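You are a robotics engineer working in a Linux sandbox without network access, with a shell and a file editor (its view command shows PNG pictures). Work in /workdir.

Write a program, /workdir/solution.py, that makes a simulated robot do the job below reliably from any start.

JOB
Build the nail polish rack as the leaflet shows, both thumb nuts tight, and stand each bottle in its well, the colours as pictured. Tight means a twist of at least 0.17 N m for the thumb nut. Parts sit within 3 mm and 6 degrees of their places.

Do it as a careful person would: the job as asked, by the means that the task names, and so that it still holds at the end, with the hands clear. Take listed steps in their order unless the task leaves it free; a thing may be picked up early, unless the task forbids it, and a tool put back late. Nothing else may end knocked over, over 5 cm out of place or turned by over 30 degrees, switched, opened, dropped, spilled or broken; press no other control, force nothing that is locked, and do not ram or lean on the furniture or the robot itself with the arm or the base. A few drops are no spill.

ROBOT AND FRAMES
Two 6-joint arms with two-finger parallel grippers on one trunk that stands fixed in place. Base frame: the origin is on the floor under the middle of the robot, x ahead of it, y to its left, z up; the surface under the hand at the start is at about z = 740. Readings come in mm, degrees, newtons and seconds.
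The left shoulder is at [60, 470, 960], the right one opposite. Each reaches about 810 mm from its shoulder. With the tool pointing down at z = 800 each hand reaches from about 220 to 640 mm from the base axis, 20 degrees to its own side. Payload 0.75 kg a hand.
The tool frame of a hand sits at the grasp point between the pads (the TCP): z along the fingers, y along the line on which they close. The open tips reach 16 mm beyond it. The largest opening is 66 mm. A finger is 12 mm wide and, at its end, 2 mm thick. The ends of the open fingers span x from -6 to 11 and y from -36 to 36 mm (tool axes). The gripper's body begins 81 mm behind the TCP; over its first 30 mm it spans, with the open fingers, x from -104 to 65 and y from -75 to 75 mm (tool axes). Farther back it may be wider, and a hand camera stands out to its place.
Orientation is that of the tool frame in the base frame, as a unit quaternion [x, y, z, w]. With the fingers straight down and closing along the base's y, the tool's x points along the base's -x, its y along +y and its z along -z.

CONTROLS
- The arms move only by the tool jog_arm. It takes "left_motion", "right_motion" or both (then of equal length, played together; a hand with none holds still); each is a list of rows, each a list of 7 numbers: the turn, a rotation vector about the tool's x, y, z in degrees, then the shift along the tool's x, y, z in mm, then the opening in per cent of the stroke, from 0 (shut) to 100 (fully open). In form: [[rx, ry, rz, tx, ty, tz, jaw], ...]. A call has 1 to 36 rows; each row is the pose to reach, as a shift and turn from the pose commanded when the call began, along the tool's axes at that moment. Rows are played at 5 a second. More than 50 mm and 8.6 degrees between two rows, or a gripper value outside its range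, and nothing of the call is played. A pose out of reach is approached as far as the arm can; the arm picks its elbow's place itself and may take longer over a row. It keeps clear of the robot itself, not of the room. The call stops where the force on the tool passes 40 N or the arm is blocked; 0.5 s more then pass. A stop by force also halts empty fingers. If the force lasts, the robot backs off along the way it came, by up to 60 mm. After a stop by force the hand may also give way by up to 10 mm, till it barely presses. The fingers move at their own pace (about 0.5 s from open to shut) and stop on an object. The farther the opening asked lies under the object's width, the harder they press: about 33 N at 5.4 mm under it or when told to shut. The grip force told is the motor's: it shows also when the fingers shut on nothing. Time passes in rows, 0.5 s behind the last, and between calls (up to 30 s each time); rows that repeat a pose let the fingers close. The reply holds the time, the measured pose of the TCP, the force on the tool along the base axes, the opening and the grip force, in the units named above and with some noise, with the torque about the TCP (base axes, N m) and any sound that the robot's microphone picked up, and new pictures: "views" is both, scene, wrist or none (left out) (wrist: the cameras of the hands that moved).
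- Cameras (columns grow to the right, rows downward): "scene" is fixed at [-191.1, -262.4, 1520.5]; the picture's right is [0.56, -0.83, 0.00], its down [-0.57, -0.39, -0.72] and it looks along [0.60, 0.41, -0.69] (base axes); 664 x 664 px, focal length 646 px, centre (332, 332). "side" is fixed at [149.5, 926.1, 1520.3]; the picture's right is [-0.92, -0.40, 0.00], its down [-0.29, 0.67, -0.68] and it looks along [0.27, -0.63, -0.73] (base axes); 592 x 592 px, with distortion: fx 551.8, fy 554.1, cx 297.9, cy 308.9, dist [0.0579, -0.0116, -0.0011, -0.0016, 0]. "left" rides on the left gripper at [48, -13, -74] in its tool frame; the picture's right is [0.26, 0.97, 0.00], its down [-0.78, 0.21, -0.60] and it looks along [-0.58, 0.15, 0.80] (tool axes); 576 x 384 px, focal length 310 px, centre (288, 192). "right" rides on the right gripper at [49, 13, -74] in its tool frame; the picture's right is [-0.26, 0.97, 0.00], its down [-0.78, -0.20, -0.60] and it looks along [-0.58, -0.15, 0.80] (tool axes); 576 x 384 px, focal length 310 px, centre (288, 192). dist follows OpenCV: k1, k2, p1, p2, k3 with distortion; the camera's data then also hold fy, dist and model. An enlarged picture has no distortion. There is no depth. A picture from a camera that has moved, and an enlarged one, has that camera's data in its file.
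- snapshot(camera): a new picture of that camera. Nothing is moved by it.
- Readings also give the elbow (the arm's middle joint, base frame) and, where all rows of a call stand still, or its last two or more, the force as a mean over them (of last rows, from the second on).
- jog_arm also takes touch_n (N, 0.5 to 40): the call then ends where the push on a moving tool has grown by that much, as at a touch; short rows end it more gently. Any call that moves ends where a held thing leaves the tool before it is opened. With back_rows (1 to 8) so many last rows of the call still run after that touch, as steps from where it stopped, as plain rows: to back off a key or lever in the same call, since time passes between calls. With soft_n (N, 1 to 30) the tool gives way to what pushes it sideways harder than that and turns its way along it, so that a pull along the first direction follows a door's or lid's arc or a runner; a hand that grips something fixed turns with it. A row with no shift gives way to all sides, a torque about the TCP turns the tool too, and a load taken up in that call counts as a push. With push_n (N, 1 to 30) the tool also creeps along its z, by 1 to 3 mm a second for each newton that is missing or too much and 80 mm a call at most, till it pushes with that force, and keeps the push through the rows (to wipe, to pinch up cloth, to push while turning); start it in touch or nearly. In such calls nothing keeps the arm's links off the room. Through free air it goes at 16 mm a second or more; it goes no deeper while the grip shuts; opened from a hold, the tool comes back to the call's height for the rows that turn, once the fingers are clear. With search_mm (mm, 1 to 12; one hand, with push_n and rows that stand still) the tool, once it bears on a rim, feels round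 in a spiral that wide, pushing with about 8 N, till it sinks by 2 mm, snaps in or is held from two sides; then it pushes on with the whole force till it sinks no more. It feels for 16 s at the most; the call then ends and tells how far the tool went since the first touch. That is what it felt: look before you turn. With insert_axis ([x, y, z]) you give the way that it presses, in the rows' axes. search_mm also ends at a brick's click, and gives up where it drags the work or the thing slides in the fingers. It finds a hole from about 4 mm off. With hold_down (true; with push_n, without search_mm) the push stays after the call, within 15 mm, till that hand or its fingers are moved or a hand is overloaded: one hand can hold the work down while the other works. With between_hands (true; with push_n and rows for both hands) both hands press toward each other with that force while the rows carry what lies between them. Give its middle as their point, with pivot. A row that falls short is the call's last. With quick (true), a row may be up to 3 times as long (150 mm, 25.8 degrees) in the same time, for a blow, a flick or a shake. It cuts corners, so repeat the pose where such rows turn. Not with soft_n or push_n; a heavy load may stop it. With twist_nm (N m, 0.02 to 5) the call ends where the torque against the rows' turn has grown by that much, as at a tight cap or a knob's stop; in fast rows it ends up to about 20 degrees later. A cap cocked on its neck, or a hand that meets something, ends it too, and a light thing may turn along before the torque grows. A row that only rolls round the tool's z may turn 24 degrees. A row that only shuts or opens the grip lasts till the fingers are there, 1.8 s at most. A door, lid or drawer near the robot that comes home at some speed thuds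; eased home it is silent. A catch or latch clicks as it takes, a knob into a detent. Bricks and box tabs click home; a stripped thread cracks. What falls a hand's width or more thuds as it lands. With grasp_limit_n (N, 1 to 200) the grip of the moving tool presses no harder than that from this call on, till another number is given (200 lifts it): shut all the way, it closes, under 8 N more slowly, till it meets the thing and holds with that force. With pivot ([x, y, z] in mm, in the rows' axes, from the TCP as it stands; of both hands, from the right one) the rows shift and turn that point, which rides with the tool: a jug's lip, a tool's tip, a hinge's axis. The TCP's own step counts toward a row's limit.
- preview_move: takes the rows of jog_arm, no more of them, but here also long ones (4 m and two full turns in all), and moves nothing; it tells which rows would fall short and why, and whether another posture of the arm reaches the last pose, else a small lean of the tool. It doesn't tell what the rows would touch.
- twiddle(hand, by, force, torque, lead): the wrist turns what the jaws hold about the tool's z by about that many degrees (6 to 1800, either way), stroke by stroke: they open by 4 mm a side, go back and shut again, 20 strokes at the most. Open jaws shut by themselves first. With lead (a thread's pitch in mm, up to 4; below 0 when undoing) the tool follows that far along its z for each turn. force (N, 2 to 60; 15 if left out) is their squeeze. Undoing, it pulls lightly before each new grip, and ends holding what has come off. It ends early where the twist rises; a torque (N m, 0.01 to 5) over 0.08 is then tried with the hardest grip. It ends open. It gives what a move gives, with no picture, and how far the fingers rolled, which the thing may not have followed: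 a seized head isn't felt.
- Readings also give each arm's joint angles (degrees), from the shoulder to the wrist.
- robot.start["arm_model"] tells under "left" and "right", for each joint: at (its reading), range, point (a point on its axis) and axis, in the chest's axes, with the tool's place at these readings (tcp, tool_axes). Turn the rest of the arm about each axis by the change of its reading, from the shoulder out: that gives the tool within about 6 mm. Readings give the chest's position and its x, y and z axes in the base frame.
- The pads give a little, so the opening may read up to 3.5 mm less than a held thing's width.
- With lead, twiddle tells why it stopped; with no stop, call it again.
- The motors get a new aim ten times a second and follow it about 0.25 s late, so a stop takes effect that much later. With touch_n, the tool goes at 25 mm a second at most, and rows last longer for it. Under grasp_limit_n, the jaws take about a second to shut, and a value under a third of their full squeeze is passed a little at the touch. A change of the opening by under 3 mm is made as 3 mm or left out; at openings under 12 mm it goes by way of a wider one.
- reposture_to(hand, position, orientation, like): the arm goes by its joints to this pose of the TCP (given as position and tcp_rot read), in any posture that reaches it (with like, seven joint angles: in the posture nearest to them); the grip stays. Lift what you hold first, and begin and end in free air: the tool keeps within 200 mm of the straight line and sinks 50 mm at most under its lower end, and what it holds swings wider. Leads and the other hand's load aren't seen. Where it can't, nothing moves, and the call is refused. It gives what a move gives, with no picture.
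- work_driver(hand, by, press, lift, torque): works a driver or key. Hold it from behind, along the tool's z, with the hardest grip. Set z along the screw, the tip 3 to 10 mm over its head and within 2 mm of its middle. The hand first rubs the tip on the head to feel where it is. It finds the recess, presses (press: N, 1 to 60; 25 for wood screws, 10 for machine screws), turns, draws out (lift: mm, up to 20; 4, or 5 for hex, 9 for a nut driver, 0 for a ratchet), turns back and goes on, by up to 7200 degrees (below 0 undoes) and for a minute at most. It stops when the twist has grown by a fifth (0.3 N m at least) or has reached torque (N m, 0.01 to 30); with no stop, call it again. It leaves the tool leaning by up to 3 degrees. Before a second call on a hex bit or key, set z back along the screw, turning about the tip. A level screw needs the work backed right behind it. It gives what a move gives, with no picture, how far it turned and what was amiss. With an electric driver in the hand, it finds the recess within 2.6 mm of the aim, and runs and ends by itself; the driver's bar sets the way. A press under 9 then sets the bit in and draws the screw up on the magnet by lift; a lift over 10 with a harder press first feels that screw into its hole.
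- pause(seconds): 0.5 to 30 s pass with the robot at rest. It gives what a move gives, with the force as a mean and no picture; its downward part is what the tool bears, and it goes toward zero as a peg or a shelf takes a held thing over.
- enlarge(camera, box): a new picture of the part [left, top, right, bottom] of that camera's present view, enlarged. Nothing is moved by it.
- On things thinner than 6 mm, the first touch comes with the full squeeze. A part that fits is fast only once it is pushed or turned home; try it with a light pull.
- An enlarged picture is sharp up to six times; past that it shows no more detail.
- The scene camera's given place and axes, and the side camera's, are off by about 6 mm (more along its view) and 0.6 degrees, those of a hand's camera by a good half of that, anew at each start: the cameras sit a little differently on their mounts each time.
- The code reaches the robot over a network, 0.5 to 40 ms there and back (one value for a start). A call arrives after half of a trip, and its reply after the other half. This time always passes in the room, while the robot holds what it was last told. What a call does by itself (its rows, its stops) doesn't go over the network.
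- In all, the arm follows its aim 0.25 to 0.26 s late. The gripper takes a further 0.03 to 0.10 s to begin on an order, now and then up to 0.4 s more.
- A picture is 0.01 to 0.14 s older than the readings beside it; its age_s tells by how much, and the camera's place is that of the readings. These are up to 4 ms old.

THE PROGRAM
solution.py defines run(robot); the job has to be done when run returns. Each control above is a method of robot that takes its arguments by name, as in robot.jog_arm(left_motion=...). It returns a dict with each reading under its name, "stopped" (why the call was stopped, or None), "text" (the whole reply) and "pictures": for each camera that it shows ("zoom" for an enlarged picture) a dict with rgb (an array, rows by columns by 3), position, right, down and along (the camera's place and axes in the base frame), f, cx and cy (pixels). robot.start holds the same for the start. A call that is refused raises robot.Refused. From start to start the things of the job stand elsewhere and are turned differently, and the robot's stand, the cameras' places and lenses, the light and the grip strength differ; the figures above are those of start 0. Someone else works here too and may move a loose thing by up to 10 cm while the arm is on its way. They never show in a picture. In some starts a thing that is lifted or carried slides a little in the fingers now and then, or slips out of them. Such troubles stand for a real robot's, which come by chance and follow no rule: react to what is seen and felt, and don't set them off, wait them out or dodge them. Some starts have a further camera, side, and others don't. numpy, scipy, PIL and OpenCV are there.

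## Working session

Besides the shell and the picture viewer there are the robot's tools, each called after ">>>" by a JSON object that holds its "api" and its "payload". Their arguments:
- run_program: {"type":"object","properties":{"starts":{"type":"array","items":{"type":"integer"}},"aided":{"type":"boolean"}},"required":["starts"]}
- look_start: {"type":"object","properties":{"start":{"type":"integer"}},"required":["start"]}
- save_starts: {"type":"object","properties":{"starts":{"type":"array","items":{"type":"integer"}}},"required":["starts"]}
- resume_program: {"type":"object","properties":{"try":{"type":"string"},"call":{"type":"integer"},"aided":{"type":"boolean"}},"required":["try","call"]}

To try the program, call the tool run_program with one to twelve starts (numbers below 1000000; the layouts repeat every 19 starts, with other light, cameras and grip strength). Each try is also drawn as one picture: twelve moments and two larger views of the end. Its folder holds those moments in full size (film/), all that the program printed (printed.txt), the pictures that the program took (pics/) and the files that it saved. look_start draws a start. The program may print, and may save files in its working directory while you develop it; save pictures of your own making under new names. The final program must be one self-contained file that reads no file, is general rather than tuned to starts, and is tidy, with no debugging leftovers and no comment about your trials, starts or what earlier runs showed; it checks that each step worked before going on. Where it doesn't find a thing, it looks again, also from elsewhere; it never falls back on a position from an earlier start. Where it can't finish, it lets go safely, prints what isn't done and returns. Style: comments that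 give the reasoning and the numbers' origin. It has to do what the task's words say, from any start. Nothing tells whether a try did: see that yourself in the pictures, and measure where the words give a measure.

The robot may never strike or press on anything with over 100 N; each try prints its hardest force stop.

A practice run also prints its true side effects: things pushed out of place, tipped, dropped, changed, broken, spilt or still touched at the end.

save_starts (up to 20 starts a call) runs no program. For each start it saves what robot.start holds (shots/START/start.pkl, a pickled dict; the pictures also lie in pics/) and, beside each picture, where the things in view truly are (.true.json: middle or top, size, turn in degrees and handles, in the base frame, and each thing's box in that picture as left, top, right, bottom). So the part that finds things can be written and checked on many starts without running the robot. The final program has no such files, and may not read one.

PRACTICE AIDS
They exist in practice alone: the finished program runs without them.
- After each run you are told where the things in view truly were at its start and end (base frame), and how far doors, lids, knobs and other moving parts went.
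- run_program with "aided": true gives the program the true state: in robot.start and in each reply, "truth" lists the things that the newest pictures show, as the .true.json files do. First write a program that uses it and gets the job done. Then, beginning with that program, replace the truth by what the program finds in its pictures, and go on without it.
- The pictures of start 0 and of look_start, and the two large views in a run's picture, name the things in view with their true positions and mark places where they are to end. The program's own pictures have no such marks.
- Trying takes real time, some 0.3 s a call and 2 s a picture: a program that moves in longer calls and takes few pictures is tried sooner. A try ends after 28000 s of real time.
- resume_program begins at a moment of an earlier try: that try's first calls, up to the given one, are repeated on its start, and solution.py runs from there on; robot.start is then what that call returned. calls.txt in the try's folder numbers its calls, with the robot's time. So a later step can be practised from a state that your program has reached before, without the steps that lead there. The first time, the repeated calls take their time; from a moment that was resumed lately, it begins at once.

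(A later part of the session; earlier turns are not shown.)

```bash
cd /workdir; cat > /tmp/m.py <<'E'
from PIL import Image
import pickle, numpy as np
for g in range(5):
    W=Image.new('RGB',(1328,1328))
    for i in range(4):
        s=g*4+i
        if s>18: break
        d=pickle.load(open(f'shots/{s}/start.pkl','rb'))
        W.paste(Image.fromarray(d['pictures']['scene']['rgb']),(i%2*664,i//2*664))
    W.save(f'/tmp/m{g}.png')
import json
for s in range(19):
    d=pickle.load(open(f'shots/{s}/start.pkl','rb'))
    print(s,list(d['pictures']),d['pictures']['scene']['position'],d['pictures']['scene']['f'],d['pictures']['scene']['rgb'].shape,d['pictures']['scene'].get('dist'),d['pictures']['left']['f'],d['pictures']['left']['rgb'].shape,d['pictures']['left'].get('dist'),d['left_position'],d['right_position'],d['chest position'])
    T={}
    for c in d['pictures']:
        for t in json.load(open(f'shots/{s}/pics/000_{c}.true.json'))['things']:
            T[(t['name'],tuple(t['centre']))]=t
    for k,t in sorted(T.items()): print('    ',t['name'],t['centre'],t['size'],t['yaw'],t['tilt'])
E
python3 /tmp/m.py
```

```text
0 ['scene', 'right', 'left', 'side'] [-191.1 -262.4 1520.5] 646.2 (664, 664, 3) None 309.6 (384, 576, 3) None [334.8, 116.6, 1038.8] [337.6, -106.2, 997.8] [-0.2, 0.1, 959.9]
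     black nail polish [587.0, 47.0, 779.0] [29.0, 29.0, 78.0] -43.0 0
     blue nail polish [458.0, -118.0, 779.0] [29.0, 29.0, 78.0] 22.0 0
     green nail polish [595.0, -163.0, 779.0] [29.0, 29.0, 78.0] 95.0 0
     orange nail polish [336.0, -194.0, 779.0] [29.0, 29.0, 78.0] 9.0 0
     pink nail polish [378.0, -121.0, 779.0] [29.0, 29.0, 78.0] 0.0 0
     purple nail polish [538.0, -57.0, 779.0] [29.0, 29.0, 78.0] 121.0 0
     rack base [346.0, 21.0, 751.0] [230.0, 165.0, 22.0] 7.0 0
     rack tier [432.0, 644.0, 749.0] [220.0, 44.0, 18.0] 16.0 0
     rack tier [461.0, 505.0, 749.0] [220.0, 44.0, 18.0] -166.0 0
     red nail polish [475.0, -173.0, 779.0] [29.0, 29.0, 78.0] -106.0 0
     stepped rack side [342.0, 276.0, 804.0] [12.0, 96.0, 117.0] -107.0 0
     stepped rack side [362.0, 339.0, 804.0] [12.0, 96.0, 117.0] -107.0 0
     thumb nut [350.0, 159.0, 746.0] [25.0, 25.0, 13.0] 74.0 0
     thumb nut [398.0, 158.0, 746.0] [25.0, 25.0, 13.0] 147.0 0
     white nail polish [237.0, 217.0, 779.0] [29.0, 29.0, 78.0] 38.0 0
     yellow nail polish [431.0, -241.0, 779.0] [29.0, 29.0, 78.0] 22.0 0
1 ['scene', 'right', 'left', 'side'] [  64.5 -631.  1959.4] 912.2 (664, 664, 3) None 309.6 (384, 576, 3) None [424.9, 221.3, 987.2] [277.2, -83.3, 1049.6] [-0.0, -0.0, 959.9]
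     black nail polish [255.0, -368.0, 779.0] [29.0, 29.0, 78.0] -159.0 0
     blue nail polish [323.0, -60.0, 779.0] [29.0, 29.0, 78.0] 64.0 0
     green nail polish [404.0, -205.0, 779.0] [29.0, 29.0, 78.0] 106.0 0
     orange nail polish [391.0, -146.0, 779.0] [29.0, 29.0, 78.0] 167.0 0
     pink nail polish [492.0, -123.0, 779.0] [29.0, 29.0, 78.0] 110.0 0
     purple nail polish [302.0, -189.0, 779.0] [29.0, 29.0, 78.0] -109.0 0
     rack base [419.0, 106.0, 751.0] [230.0, 165.0, 22.0] -3.0 0
     rack tier [362.0, 379.0, 749.0] [220.0, 44.0, 18.0] 2.0 0
     rack tier [475.0, 513.0, 749.0] [220.0, 44.0, 18.0] -8.0 0
     red nail polish [409.0, -48.0, 779.0] [29.0, 29.0, 78.0] -128.0 0
     stepped rack side [433.0, 244.0, 804.0] [12.0, 96.0, 117.0] -96.0 0
     stepped rack side [440.0, 310.0, 804.0] [12.0, 96.0, 117.0] -96.0 0
     thumb nut [263.0, 231.0, 746.0] [25.0, 25.0, 13.0] -65.0 0
     thumb nut [315.0, 250.0, 746.0] [25.0, 25.0, 13.0] 14.0 0
     white nail polish [236.0, 153.0, 779.0] [29.0, 29.0, 78.0] 39.0 0
     yellow nail polish [508.0, -67.0, 779.0] [29.0, 29.0, 78.0] 81.0 0
2 ['scene', 'right', 'left', 'side'] [-108.3 -265.7 1679.5] 611.2 (664, 664, 3) None 309.6 (384, 576, 3) None [371.6, 192.1, 1017.7] [326.2, -136.9, 1020.0] [0.0, 0.0, 960.1]
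     black nail polish [329.0, -192.0, 779.0] [29.0, 29.0, 78.0] 142.0 0
     blue nail polish [512.0, -60.0, 779.0] [29.0, 29.0, 78.0] -87.0 0
     green nail polish [388.0, -57.0, 779.0] [29.0, 29.0, 78.0] 9.0 0
     orange nail polish [516.0, -161.0, 779.0] [29.0, 29.0, 78.0] 85.0 0
     pink nail polish [443.0, -224.0, 779.0] [29.0, 29.0, 78.0] -105.0 0
     purple nail polish [261.0, -309.0, 779.0] [29.0, 29.0, 78.0] 5.0 0
     rack base [461.0, 119.0, 751.0] [230.0, 165.0, 22.0] 99.0 0
     rack tier [291.0, 380.0, 749.0] [220.0, 44.0, 18.0] 74.0 0
     rack tier [349.0, 568.0, 749.0] [220.0, 44.0, 18.0] -163.0 0
     red nail polish [384.0, -212.0, 779.0] [29.0, 29.0, 78.0] -94.0 0
     stepped rack side [437.0, 433.0, 804.0] [12.0, 96.0, 117.0] -70.0 0
     stepped rack side [459.0, 371.0, 804.0] [12.0, 96.0, 117.0] -70.0 0
     thumb nut [285.0, 217.0, 746.0] [25.0, 25.0, 13.0] 78.0 0
     thumb nut [606.0, 125.0, 746.0] [25.0, 25.0, 13.0] 157.0 0
     white nail polish [588.0, -70.0, 779.0] [29.0, 29.0, 78.0] -34.0 0
     yellow nail polish [309.0, -58.0, 779.0] [29.0, 29.0, 78.0] -30.0 0
3 ['scene', 'right', 'left', 'side'] [-313.4 1061.7 2139.4] 912.2 (664, 664, 3) None 309.6 (384, 576, 3) None [390.0, 237.1, 1008.9] [344.0, -83.6, 1021.6] [-0.1, -0.1, 960.0]
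     black nail polish [647.0, 124.0, 779.0] [29.0, 29.0, 78.0] -12.0 0
     blue nail polish [308.0, -19.0, 779.0] [29.0, 29.0, 78.0] -49.0 0
     green nail polish [557.0, -285.0, 779.0] [29.0, 29.0, 78.0] -150.0 0
     orange nail polish [685.0, -181.0, 779.0] [29.0, 29.0, 78.0] 119.0 0
     pink nail polish [483.0, -253.0, 779.0] [29.0, 29.0, 78.0] -7.0 0
     purple nail polish [461.0, -128.0, 779.0] [29.0, 29.0, 78.0] -85.0 0
     rack base [517.0, 83.0, 751.0] [230.0, 165.0, 22.0] 93.0 0
     rack tier [529.0, 413.0, 749.0] [220.0, 44.0, 18.0] 174.0 0
     rack tier [624.0, 585.0, 749.0] [220.0, 44.0, 18.0] -159.0 0
     red nail polish [337.0, -265.0, 779.0] [29.0, 29.0, 78.0] -57.0 0
     stepped rack side [441.0, 339.0, 804.0] [12.0, 96.0, 117.0] -83.0 0
     stepped rack side [449.0, 274.0, 804.0] [12.0, 96.0, 117.0] -83.0 0
     thumb nut [285.0, 319.0, 746.0] [25.0, 25.0, 13.0] 159.0 0
     thumb nut [377.0, 198.0, 746.0] [25.0, 25.0, 13.0] 7.0 0
     white nail polish [463.0, -192.0, 779.0] [29.0, 29.0, 78.0] 44.0 0
     yellow nail polish [654.0, 185.0, 779.0] [29.0, 29.0, 78.0] 143.0 0
4 ['scene', 'right', 'left', 'side'] [ 134.  1501.2 2110.9] 912.2 (664, 664, 3) None 309.6 (384, 576, 3) None [324.8, 141.8, 1029.4] [277.9, -81.7, 1071.5] [0.1, 0.1, 959.9]
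     black nail polish [446.0, -357.0, 779.0] [29.0, 29.0, 78.0] 74.0 0
     blue nail polish [655.0, -192.0, 779.0] [29.0, 29.0, 78.0] -70.0 0
     green nail polish [440.0, -207.0, 779.0] [29.0, 29.0, 78.0] 2.0 0
     orange nail polish [320.0, 69.0, 779.0] [29.0, 29.0, 78.0] 140.0 0
     pink nail polish [249.0, -224.0, 779.0] [29.0, 29.0, 78.0] 75.0 0
     purple nail polish [262.0, 97.0, 779.0] [29.0, 29.0, 78.0] 79.0 0
     rack base [523.0, -9.0, 751.0] [230.0, 165.0, 22.0] -67.0 0
     rack tier [518.0, 635.0, 749.0] [220.0, 44.0, 18.0] -84.0 0
     rack tier [632.0, 426.0, 749.0] [220.0, 44.0, 18.0] 178.0 0
     red nail polish [335.0, -51.0, 779.0] [29.0, 29.0, 78.0] -117.0 0
     stepped rack side [565.0, 282.0, 804.0] [12.0, 96.0, 117.0] -103.0 0
     stepped rack side [581.0, 346.0, 804.0] [12.0, 96.0, 117.0] -103.0 0
     thumb nut [244.0, 201.0, 746.0] [25.0, 25.0, 13.0] -158.0 0
     thumb nut [449.0, 548.0, 746.0] [25.0, 25.0, 13.0] 21.0 0
     white nail polish [341.0, 264.0, 779.0] [29.0, 29.0, 78.0] 50.0 0
     yellow nail polish [530.0, -214.0, 779.0] [29.0, 29.0, 78.0] -92.0 0
5 ['scene', 'right', 'left', 'side'] [ 705.7  557.4 1701.7] 652.1 (664, 664, 3) None 309.6 (384, 576, 3) None [309.0, 172.9, 1084.5] [327.6, -133.9, 994.2] [-0.0, -0.0, 959.9]
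     black nail polish [250.0, 32.0, 779.0] [29.0, 29.0, 78.0] 167.0 0
     blue nail polish [526.0, -272.0, 779.0] [29.0, 29.0, 78.0] -15.0 0
     green nail polish [406.0, -108.0, 779.0] [29.0, 29.0, 78.0] -51.0 0
     orange nail polish [255.0, -53.0, 779.0] [29.0, 29.0, 78.0] 62.0 0
     pink nail polish [531.0, -90.0, 779.0] [29.0, 29.0, 78.0] 92.0 0
     purple nail polish [357.0, -314.0, 779.0] [29.0, 29.0, 78.0] 71.0 0
     rack base [403.0, 100.0, 751.0] [230.0, 165.0, 22.0] -90.0 0
     rack tier [299.0, 386.0, 749.0] [220.0, 44.0, 18.0] 11.0 0
     rack tier [419.0, 527.0, 749.0] [220.0, 44.0, 18.0] 29.0 0
     red nail polish [454.0, -218.0, 779.0] [29.0, 29.0, 78.0] -2.0 0
     stepped rack side [495.0, 275.0, 804.0] [12.0, 96.0, 117.0] -90.0 0
     stepped rack side [496.0, 341.0, 804.0] [12.0, 96.0, 117.0] -90.0 0
     thumb nut [261.0, 157.0, 746.0] [25.0, 25.0, 13.0] 177.0 0
     thumb nut [285.0, 279.0, 746.0] [25.0, 25.0, 13.0] 9.0 0
     white nail polish [321.0, -101.0, 779.0] [29.0, 29.0, 78.0] 134.0 0
     yellow nail polish [386.0, -236.0, 779.0] [29.0, 29.0, 78.0] 55.0 0
6 ['scene', 'right', 'left', 'side'] [ 853.6  720.  1520. ] 658.0 (664, 664, 3) None 309.6 (384, 576, 3) None [379.9, 175.0, 998.2] [268.0, -111.2, 1067.4] [0.1, 0.1, 960.1]
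     black nail polish [357.0, -114.0, 779.0] [29.0, 29.0, 78.0] 130.0 0
     blue nail polish [580.0, -186.0, 779.0] [29.0, 29.0, 78.0] -102.0 0
     green nail polish [606.0, -27.0, 779.0] [29.0, 29.0, 78.0] -165.0 0
     orange nail polish [321.0, -219.0, 779.0] [29.0, 29.0, 78.0] 154.0 0
     pink nail polish [477.0, -170.0, 779.0] [29.0, 29.0, 78.0] 19.0 0
     purple nail polish [328.0, -358.0, 779.0] [29.0, 29.0, 78.0] -173.0 0
     rack base [439.0, 56.0, 751.0] [230.0, 165.0, 22.0] 92.0 0
     rack tier [420.0, 375.0, 749.0] [220.0, 44.0, 18.0] 0.0 0
     rack tier [585.0, 479.0, 749.0] [220.0, 44.0, 18.0] -24.0 0
     red nail polish [571.0, -238.0, 779.0] [29.0, 29.0, 78.0] 163.0 0
     stepped rack side [518.0, 237.0, 804.0] [12.0, 96.0, 117.0] -103.0 0
     stepped rack side [533.0, 301.0, 804.0] [12.0, 96.0, 117.0] -103.0 0
     thumb nut [277.0, 399.0, 746.0] [25.0, 25.0, 13.0] -123.0 0
     thumb nut [355.0, 439.0, 746.0] [25.0, 25.0, 13.0] -105.0 0
     white nail polish [564.0, -107.0, 779.0] [29.0, 29.0, 78.0] -3.0 0
     yellow nail polish [459.0, -255.0, 779.0] [29.0, 29.0, 78.0] -153.0 0
7 ['scene', 'right', 'left', 'side'] [ 270.5 -722.  1488.9] 714.2 (664, 664, 3) None 309.6 (384, 576, 3) None [288.0, 34.9, 1055.3] [351.4, -227.9, 1078.2] [-0.1, 0.1, 960.0]
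     black nail polish [602.0, -222.0, 779.0] [29.0, 29.0, 78.0] -56.0 0
     blue nail polish [430.0, -209.0, 779.0] [29.0, 29.0, 78.0] -81.0 0
     green nail polish [433.0, -366.0, 779.0] [29.0, 29.0, 78.0] 93.0 0
     orange nail polish [520.0, -428.0, 779.0] [29.0, 29.0, 78.0] -145.0 0
     pink nail polish [633.0, -298.0, 779.0] [29.0, 29.0, 78.0] 161.0 0
     purple nail polish [428.0, -289.0, 779.0] [29.0, 29.0, 78.0] -174.0 0
     rack base [464.0, -63.0, 751.0] [230.0, 165.0, 22.0] 176.0 0
     rack tier [470.0, 325.0, 749.0] [220.0, 44.0, 18.0] 0.0 0
     rack tier [520.0, 481.0, 749.0] [220.0, 44.0, 18.0] 69.0 0
     red nail polish [643.0, 9.0, 779.0] [29.0, 29.0, 78.0] -42.0 0
     stepped rack side [584.0, 183.0, 804.0] [12.0, 96.0, 117.0] -97.0 0
     stepped rack side [592.0, 248.0, 804.0] [12.0, 96.0, 117.0] -97.0 0
     thumb nut [297.0, 29.0, 746.0] [25.0, 25.0, 13.0] 128.0 0
     thumb nut [480.0, 128.0, 746.0] [25.0, 25.0, 13.0] 20.0 0
     white nail polish [671.0, -210.0, 779.0] [29.0, 29.0, 78.0] 31.0 0
     yellow nail polish [691.0, -301.0, 779.0] [29.0, 29.0, 78.0] -113.0 0
8 ['scene', 'right', 'left', 'side'] [ 275.3 -415.5 1675.2] 626.1 (664, 664, 3) None 309.6 (384, 576, 3) None [319.6, 153.4, 1017.7] [327.0, -136.6, 991.7] [-0.1, 0.0, 960.0]
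     black nail polish [396.0, -212.0, 779.0] [29.0, 29.0, 78.0] 2.0 0
     blue nail polish [620.0, 28.0, 779.0] [29.0, 29.0, 78.0] 135.0 0
     green nail polish [465.0, -283.0, 779.0] [29.0, 29.0, 78.0] 147.0 0
     orange nail polish [661.0, -278.0, 779.0] [29.0, 29.0, 78.0] 170.0 0
     pink nail polish [534.0, -95.0, 779.0] [29.0, 29.0, 78.0] -27.0 0
     purple nail polish [649.0, -132.0, 779.0] [29.0, 29.0, 78.0] -117.0 0
     rack base [444.0, 66.0, 751.0] [230.0, 165.0, 22.0] -91.0 0
     rack tier [419.0, 457.0, 749.0] [220.0, 44.0, 18.0] 16.0 0
     rack tier [543.0, 649.0, 749.0] [220.0, 44.0, 18.0] -141.0 0
     red nail polish [316.0, -286.0, 779.0] [29.0, 29.0, 78.0] 175.0 0
     stepped rack side [624.0, 412.0, 804.0] [12.0, 96.0, 117.0] -88.0 0
     stepped rack side [626.0, 346.0, 804.0] [12.0, 96.0, 117.0] -88.0 0
     thumb nut [380.0, 300.0, 746.0] [25.0, 25.0, 13.0] 139.0 0
     thumb nut [475.0, 298.0, 746.0] [25.0, 25.0, 13.0] 35.0 0
     white nail polish [612.0, 196.0, 779.0] [29.0, 29.0, 78.0] -10.0 0
     yellow nail polish [531.0, -192.0, 779.0] [29.0, 29.0, 78.0] -29.0 0
9 ['scene', 'right', 'left', 'side'] [ 799.5 1141.9 1586. ] 898.8 (664, 664, 3) None 309.6 (384, 576, 3) None [343.6, 86.4, 1042.2] [361.2, -210.0, 978.5] [0.1, 0.2, 959.9]
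     black nail polish [314.0, -258.0, 779.0] [29.0, 29.0, 78.0] -79.0 0
     blue nail polish [334.0, -339.0, 779.0] [29.0, 29.0, 78.0] 29.0 0
     green nail polish [575.0, -419.0, 779.0] [29.0, 29.0, 78.0] -5.0 0
     orange nail polish [461.0, -293.0, 779.0] [29.0, 29.0, 78.0] -38.0 0
     pink nail polish [249.0, -219.0, 779.0] [29.0, 29.0, 78.0] 158.0 0
     purple nail polish [279.0, 20.0, 779.0] [29.0, 29.0, 78.0] -107.0 0
     rack base [430.0, -10.0, 751.0] [230.0, 165.0, 22.0] -80.0 0
     rack tier [396.0, 325.0, 749.0] [220.0, 44.0, 18.0] 12.0 0
     rack tier [495.0, 500.0, 749.0] [220.0, 44.0, 18.0] -33.0 0
     red nail polish [367.0, -175.0, 779.0] [29.0, 29.0, 78.0] 126.0 0
     stepped rack side [518.0, 236.0, 804.0] [12.0, 96.0, 117.0] -84.0 0
     stepped rack side [525.0, 170.0, 804.0] [12.0, 96.0, 117.0] -84.0 0
     thumb nut [319.0, 246.0, 746.0] [25.0, 25.0, 13.0] 125.0 0
     thumb nut [609.0, 53.0, 746.0] [25.0, 25.0, 13.0] 89.0 0
     white nail polish [569.0, -237.0, 779.0] [29.0, 29.0, 78.0] -77.0 0
     yellow nail polish [462.0, -510.0, 779.0] [29.0, 29.0, 78.0] -113.0 0
10 ['scene', 'right', 'left', 'side'] [ 687.1  611.5 1700.1] 589.5 (664, 664, 3) None 309.6 (384, 576, 3) None [341.0, 95.7, 1027.7] [318.5, -154.6, 1030.7] [0.0, -0.0, 960.0]
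     black nail polish [257.0, -23.0, 779.0] [29.0, 29.0, 78.0] -154.0 0
     blue nail polish [380.0, -145.0, 779.0] [29.0, 29.0, 78.0] 46.0 0
     green nail polish [485.0, -394.0, 779.0] [29.0, 29.0, 78.0] -3.0 0
     orange nail polish [341.0, -282.0, 779.0] [29.0, 29.0, 78.0] 96.0 0
     pink nail polish [669.0, -297.0, 779.0] [29.0, 29.0, 78.0] -48.0 0
     purple nail polish [573.0, -172.0, 779.0] [29.0, 29.0, 78.0] 129.0 0
     rack base [500.0, 87.0, 751.0] [230.0, 165.0, 22.0] -166.0 0
     rack tier [341.0, 424.0, 749.0] [220.0, 44.0, 18.0] -10.0 0
     rack tier [499.0, 570.0, 749.0] [220.0, 44.0, 18.0] 175.0 0
     red nail polish [392.0, -363.0, 779.0] [29.0, 29.0, 78.0] 7.0 0
     stepped rack side [486.0, 314.0, 804.0] [12.0, 96.0, 117.0] -70.0 0
     stepped rack side [508.0, 252.0, 804.0] [12.0, 96.0, 117.0] -70.0 0
     thumb nut [241.0, 265.0, 746.0] [25.0, 25.0, 13.0] -31.0 0
     thumb nut [286.0, 52.0, 746.0] [25.0, 25.0, 13.0] 106.0 0
     white nail polish [578.0, -101.0, 779.0] [29.0, 29.0, 78.0] -141.0 0
     yellow nail polish [250.0, -167.0, 779.0] [29.0, 29.0, 78.0] 179.0 0
11 ['scene', 'right', 'left', 'side'] [ 274.6  696.1 1663.4] 550.6 (664, 664, 3) None 309.6 (384, 576, 3) None [285.7, 51.4, 1055.0] [346.3, -235.3, 1076.3] [0.1, 0.1, 960.0]
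     black nail polish [345.0, -262.0, 779.0] [29.0, 29.0, 78.0] 151.0 0
     blue nail polish [701.0, -322.0, 779.0] [29.0, 29.0, 78.0] 90.0 0
     green nail polish [387.0, -167.0, 779.0] [29.0, 29.0, 78.0] -73.0 0
     orange nail polish [416.0, -353.0, 779.0] [29.0, 29.0, 78.0] 4.0 0
     pink nail polish [578.0, -221.0, 779.0] [29.0, 29.0, 78.0] -1.0 0
     purple nail polish [485.0, -370.0, 779.0] [29.0, 29.0, 78.0] -6.0 0
     rack base [535.0, 14.0, 751.0] [230.0, 165.0, 22.0] -38.0 0
     rack tier [399.0, 503.0, 749.0] [220.0, 44.0, 18.0] -162.0 0
     rack tier [511.0, 370.0, 749.0] [220.0, 44.0, 18.0] -170.0 0
     red nail polish [467.0, -265.0, 779.0] [29.0, 29.0, 78.0] -100.0 0
     stepped rack side [546.0, 210.0, 804.0] [12.0, 96.0, 117.0] -97.0 0
     stepped rack side [554.0, 276.0, 804.0] [12.0, 96.0, 117.0] -97.0 0
     thumb nut [313.0, -74.0, 746.0] [25.0, 25.0, 13.0] -5.0 0
     thumb nut [431.0, 188.0, 746.0] [25.0, 25.0, 13.0] 179.0 0
     white nail polish [652.0, -215.0, 779.0] [29.0, 29.0, 78.0] -179.0 0
     yellow nail polish [547.0, -316.0, 779.0] [29.0, 29.0, 78.0] 153.0 0
12 ['scene', 'right', 'left', 'side'] [ 253.1  968.  1472.5] 633.3 (664, 664, 3) None 309.6 (384, 576, 3) None [348.5, 60.9, 978.7] [355.4, -220.5, 1037.6] [-0.2, 0.1, 960.0]
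     black nail polish [467.0, -153.0, 779.0] [29.0, 29.0, 78.0] 174.0 0
     blue nail polish [457.0, -311.0, 779.0] [29.0, 29.0, 78.0] 14.0 0
     green nail polish [342.0, -166.0, 779.0] [29.0, 29.0, 78.0] -41.0 0
     orange nail polish [238.0, -208.0, 779.0] [29.0, 29.0, 78.0] -34.0 0
     pink nail polish [486.0, -402.0, 779.0] [29.0, 29.0, 78.0] -57.0 0
     purple nail polish [683.0, -292.0, 779.0] [29.0, 29.0, 78.0] 46.0 0
     rack base [344.0, 20.0, 751.0] [230.0, 165.0, 22.0] -121.0 0
     rack tier [301.0, 361.0, 749.0] [220.0, 44.0, 18.0] 6.0 0
     rack tier [352.0, 505.0, 749.0] [220.0, 44.0, 18.0] 139.0 0
     red nail polish [241.0, -311.0, 779.0] [29.0, 29.0, 78.0] -41.0 0
     stepped rack side [410.0, 286.0, 804.0] [12.0, 96.0, 117.0] -88.0 0
     stepped rack side [413.0, 220.0, 804.0] [12.0, 96.0, 117.0] -88.0 0
     thumb nut [521.0, 96.0, 746.0] [25.0, 25.0, 13.0] -83.0 0
     thumb nut [568.0, 246.0, 746.0] [25.0, 25.0, 13.0] 145.0 0
     white nail polish [392.0, -237.0, 779.0] [29.0, 29.0, 78.0] 24.0 0
     yellow nail polish [283.0, -436.0, 779.0] [29.0, 29.0, 78.0] -107.0 0
13 ['scene', 'right', 'left', 'side'] [  91.5 1245.3 1600.7] 912.2 (664, 664, 3) None 309.6 (384, 576, 3) None [382.5, 168.9, 986.9] [335.5, -114.3, 1048.9] [0.1, 0.0, 960.2]
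     black nail polish [471.0, -231.0, 779.0] [29.0, 29.0, 78.0] 3.0 0
     blue nail polish [345.0, -282.0, 779.0] [29.0, 29.0, 78.0] -160.0 0
     green nail polish [403.0, -129.0, 779.0] [29.0, 29.0, 78.0] -36.0 0
     orange nail polish [232.0, -165.0, 779.0] [29.0, 29.0, 78.0] -1.0 0
     pink nail polish [360.0, -58.0, 779.0] [29.0, 29.0, 78.0] -163.0 0
     purple nail polish [410.0, -58.0, 779.0] [29.0, 29.0, 78.0] 103.0 0
     rack base [443.0, 122.0, 751.0] [230.0, 165.0, 22.0] -89.0 0
     rack tier [290.0, 314.0, 749.0] [220.0, 44.0, 18.0] 5.0 0
     rack tier [385.0, 607.0, 749.0] [220.0, 44.0, 18.0] 175.0 0
     red nail polish [389.0, -190.0, 779.0] [29.0, 29.0, 78.0] -120.0 0
     stepped rack side [475.0, 296.0, 804.0] [12.0, 96.0, 117.0] -91.0 0
     stepped rack side [476.0, 362.0, 804.0] [12.0, 96.0, 117.0] -91.0 0
     thumb nut [239.0, -47.0, 746.0] [25.0, 25.0, 13.0] -34.0 0
     thumb nut [297.0, 55.0, 746.0] [25.0, 25.0, 13.0] -151.0 0
     white nail polish [230.0, -259.0, 779.0] [29.0, 29.0, 78.0] -101.0 0
     yellow nail polish [486.0, -168.0, 779.0] [29.0, 29.0, 78.0] 28.0 0
14 ['scene', 'right', 'left', 'side'] [ 791.7 -567.8 1608.2] 547.3 (664, 664, 3) None 309.6 (384, 576, 3) None [286.4, 46.9, 1082.4] [348.7, -230.7, 992.9] [-0.0, 0.1, 960.0]
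     black nail polish [641.0, -238.0, 779.0] [29.0, 29.0, 78.0] 59.0 0
     blue nail polish [609.0, -374.0, 779.0] [29.0, 29.0, 78.0] 164.0 0
     green nail polish [339.0, -200.0, 779.0] [29.0, 29.0, 78.0] -111.0 0
     orange nail polish [470.0, -497.0, 779.0] [29.0, 29.0, 78.0] -166.0 0
     pink nail polish [463.0, -365.0, 779.0] [29.0, 29.0, 78.0] -174.0 0
     purple nail polish [289.0, -327.0, 779.0] [29.0, 29.0, 78.0] -27.0 0
     rack base [580.0, -22.0, 751.0] [230.0, 165.0, 22.0] 92.0 0
     rack tier [362.0, 112.0, 749.0] [220.0, 44.0, 18.0] -73.0 0
     rack tier [493.0, 305.0, 749.0] [220.0, 44.0, 18.0] 8.0 0
     red nail polish [439.0, -254.0, 779.0] [29.0, 29.0, 78.0] -37.0 0
     stepped rack side [621.0, 215.0, 804.0] [12.0, 96.0, 117.0] -86.0 0
     stepped rack side [625.0, 149.0, 804.0] [12.0, 96.0, 117.0] -86.0 0
     thumb nut [422.0, -36.0, 746.0] [25.0, 25.0, 13.0] -55.0 0
     thumb nut [454.0, 89.0, 746.0] [25.0, 25.0, 13.0] -38.0 0
     white nail polish [548.0, -356.0, 779.0] [29.0, 29.0, 78.0] -168.0 0
     yellow nail polish [318.0, -51.0, 779.0] [29.0, 29.0, 78.0] 81.0 0
15 ['scene', 'right', 'left', 'side'] [ 256.6  871.9 1389.7] 745.5 (664, 664, 3) None 309.6 (384, 576, 3) None [349.9, 52.9, 1013.8] [419.7, -262.0, 999.1] [-0.1, 0.1, 959.9]
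     black nail polish [377.0, -316.0, 779.0] [29.0, 29.0, 78.0] 105.0 0
     blue nail polish [584.0, 99.0, 779.0] [29.0, 29.0, 78.0] 139.0 0
     green nail polish [551.0, -94.0, 779.0] [29.0, 29.0, 78.0] -91.0 0
     orange nail polish [268.0, -321.0, 779.0] [29.0, 29.0, 78.0] 66.0 0
     pink nail polish [661.0, -316.0, 779.0] [29.0, 29.0, 78.0] -31.0 0
     purple nail polish [275.0, -165.0, 779.0] [29.0, 29.0, 78.0] -94.0 0
     rack base [414.0, -2.0, 751.0] [230.0, 165.0, 22.0] -89.0 0
     rack tier [396.0, 338.0, 749.0] [220.0, 44.0, 18.0] 3.0 0
     rack tier [412.0, 431.0, 749.0] [220.0, 44.0, 18.0] 13.0 0
     red nail polish [497.0, -219.0, 779.0] [29.0, 29.0, 78.0] -30.0 0
     stepped rack side [533.0, 185.0, 804.0] [12.0, 96.0, 117.0] -107.0 0
     stepped rack side [552.0, 248.0, 804.0] [12.0, 96.0, 117.0] -107.0 0
     thumb nut [256.0, 86.0, 746.0] [25.0, 25.0, 13.0] 95.0 0
     thumb nut [571.0, -19.0, 746.0] [25.0, 25.0, 13.0] 166.0 0
     white nail polish [565.0, -205.0, 779.0] [29.0, 29.0, 78.0] -79.0 0
     yellow nail polish [477.0, -371.0, 779.0] [29.0, 29.0, 78.0] -41.0 0
16 ['scene', 'right', 'left', 'side'] [ 191.   894.8 1459.9] 683.0 (664, 664, 3) None 309.6 (384, 576, 3) None [322.4, 146.3, 1038.2] [328.6, -131.8, 989.5] [0.0, 0.0, 960.1]
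     black nail polish [493.0, -318.0, 779.0] [29.0, 29.0, 78.0] 51.0 0
     blue nail polish [428.0, -128.0, 779.0] [29.0, 29.0, 78.0] 73.0 0
     green nail polish [318.0, -34.0, 779.0] [29.0, 29.0, 78.0] 27.0 0
     orange nail polish [301.0, -129.0, 779.0] [29.0, 29.0, 78.0] 168.0 0
     pink nail polish [490.0, -138.0, 779.0] [29.0, 29.0, 78.0] -144.0 0
     purple nail polish [349.0, 84.0, 779.0] [29.0, 29.0, 78.0] -159.0 0
     rack base [482.0, 79.0, 751.0] [230.0, 165.0, 22.0] -87.0 0
     rack tier [437.0, 508.0, 749.0] [220.0, 44.0, 18.0] 44.0 0
     rack tier [488.0, 368.0, 749.0] [220.0, 44.0, 18.0] -5.0 0
     red nail polish [252.0, 122.0, 779.0] [29.0, 29.0, 78.0] -121.0 0
     stepped rack side [500.0, 232.0, 804.0] [12.0, 96.0, 117.0] -90.0 0
     stepped rack side [500.0, 298.0, 804.0] [12.0, 96.0, 117.0] -90.0 0
     thumb nut [316.0, 267.0, 746.0] [25.0, 25.0, 13.0] 138.0 0
     thumb nut [406.0, 306.0, 746.0] [25.0, 25.0, 13.0] -101.0 0
     white nail polish [606.0, -299.0, 779.0] [29.0, 29.0, 78.0] -172.0 0
     yellow nail polish [306.0, -344.0, 779.0] [29.0, 29.0, 78.0] -33.0 0
17 ['scene', 'right', 'left', 'side'] [ 843.5  363.7 1694.7] 596.4 (664, 664, 3) None 309.6 (384, 576, 3) None [329.6, 129.8, 999.4] [379.7, -254.4, 1013.7] [-0.1, 0.1, 959.9]
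     black nail polish [475.0, -273.0, 779.0] [29.0, 29.0, 78.0] -166.0 0
     blue nail polish [595.0, -327.0, 779.0] [29.0, 29.0, 78.0] -36.0 0
     green nail polish [391.0, -361.0, 779.0] [29.0, 29.0, 78.0] 63.0 0
     orange nail polish [342.0, -281.0, 779.0] [29.0, 29.0, 78.0] -169.0 0
     pink nail polish [561.0, -68.0, 779.0] [29.0, 29.0, 78.0] 155.0 0
     purple nail polish [259.0, -256.0, 779.0] [29.0, 29.0, 78.0] 53.0 0
     rack base [423.0, -54.0, 751.0] [230.0, 165.0, 22.0] 83.0 0
     rack tier [386.0, 438.0, 749.0] [220.0, 44.0, 18.0] 84.0 0
     rack tier [598.0, 316.0, 749.0] [220.0, 44.0, 18.0] 74.0 0
     red nail polish [357.0, -434.0, 779.0] [29.0, 29.0, 78.0] 98.0 0
     stepped rack side [465.0, 175.0, 804.0] [12.0, 96.0, 117.0] -92.0 0
     stepped rack side [467.0, 241.0, 804.0] [12.0, 96.0, 117.0] -92.0 0
     thumb nut [254.0, 182.0, 746.0] [25.0, 25.0, 13.0] -154.0 0
     thumb nut [482.0, 104.0, 746.0] [25.0, 25.0, 13.0] -30.0 0
     white nail polish [491.0, -216.0, 779.0] [29.0, 29.0, 78.0] -3.0 0
     yellow nail polish [432.0, -217.0, 779.0] [29.0, 29.0, 78.0] 68.0 0
18 ['scene', 'right', 'left', 'side'] [  97.1  794.  1982.5] 882.4 (664, 664, 3) None 309.6 (384, 576, 3) None [348.4, 63.6, 999.1] [384.3, -260.0, 1010.2] [-0.1, 0.0, 959.7]
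     black nail polish [651.0, -11.0, 779.0] [29.0, 29.0, 78.0] 177.0 0
     blue nail polish [390.0, -353.0, 779.0] [29.0, 29.0, 78.0] 37.0 0
     green nail polish [486.0, -234.0, 779.0] [29.0, 29.0, 78.0] -13.0 0
     orange nail polish [495.0, -358.0, 779.0] [29.0, 29.0, 78.0] -178.0 0
     pink nail polish [589.0, -289.0, 779.0] [29.0, 29.0, 78.0] -39.0 0
     purple nail polish [542.0, -189.0, 779.0] [29.0, 29.0, 78.0] 155.0 0
     rack base [502.0, 0.0, 751.0] [230.0, 165.0, 22.0] -90.0 0
     rack tier [495.0, 458.0, 749.0] [220.0, 44.0, 18.0] 94.0 0
     rack tier [632.0, 410.0, 749.0] [220.0, 44.0, 18.0] 87.0 0
     red nail polish [656.0, -72.0, 779.0] [29.0, 29.0, 78.0] -73.0 0
     stepped rack side [544.0, 177.0, 804.0] [12.0, 96.0, 117.0] -101.0 0
     stepped rack side [557.0, 242.0, 804.0] [12.0, 96.0, 117.0] -101.0 0
     thumb nut [312.0, 166.0, 746.0] [25.0, 25.0, 13.0] -8.0 0
     thumb nut [334.0, -9.0, 746.0] [25.0, 25.0, 13.0] -69.0 0
     white nail polish [355.0, 78.0, 779.0] [29.0, 29.0, 78.0] 162.0 0
     yellow nail polish [295.0, -242.0, 779.0] [29.0, 29.0, 78.0] -17.0 0
```

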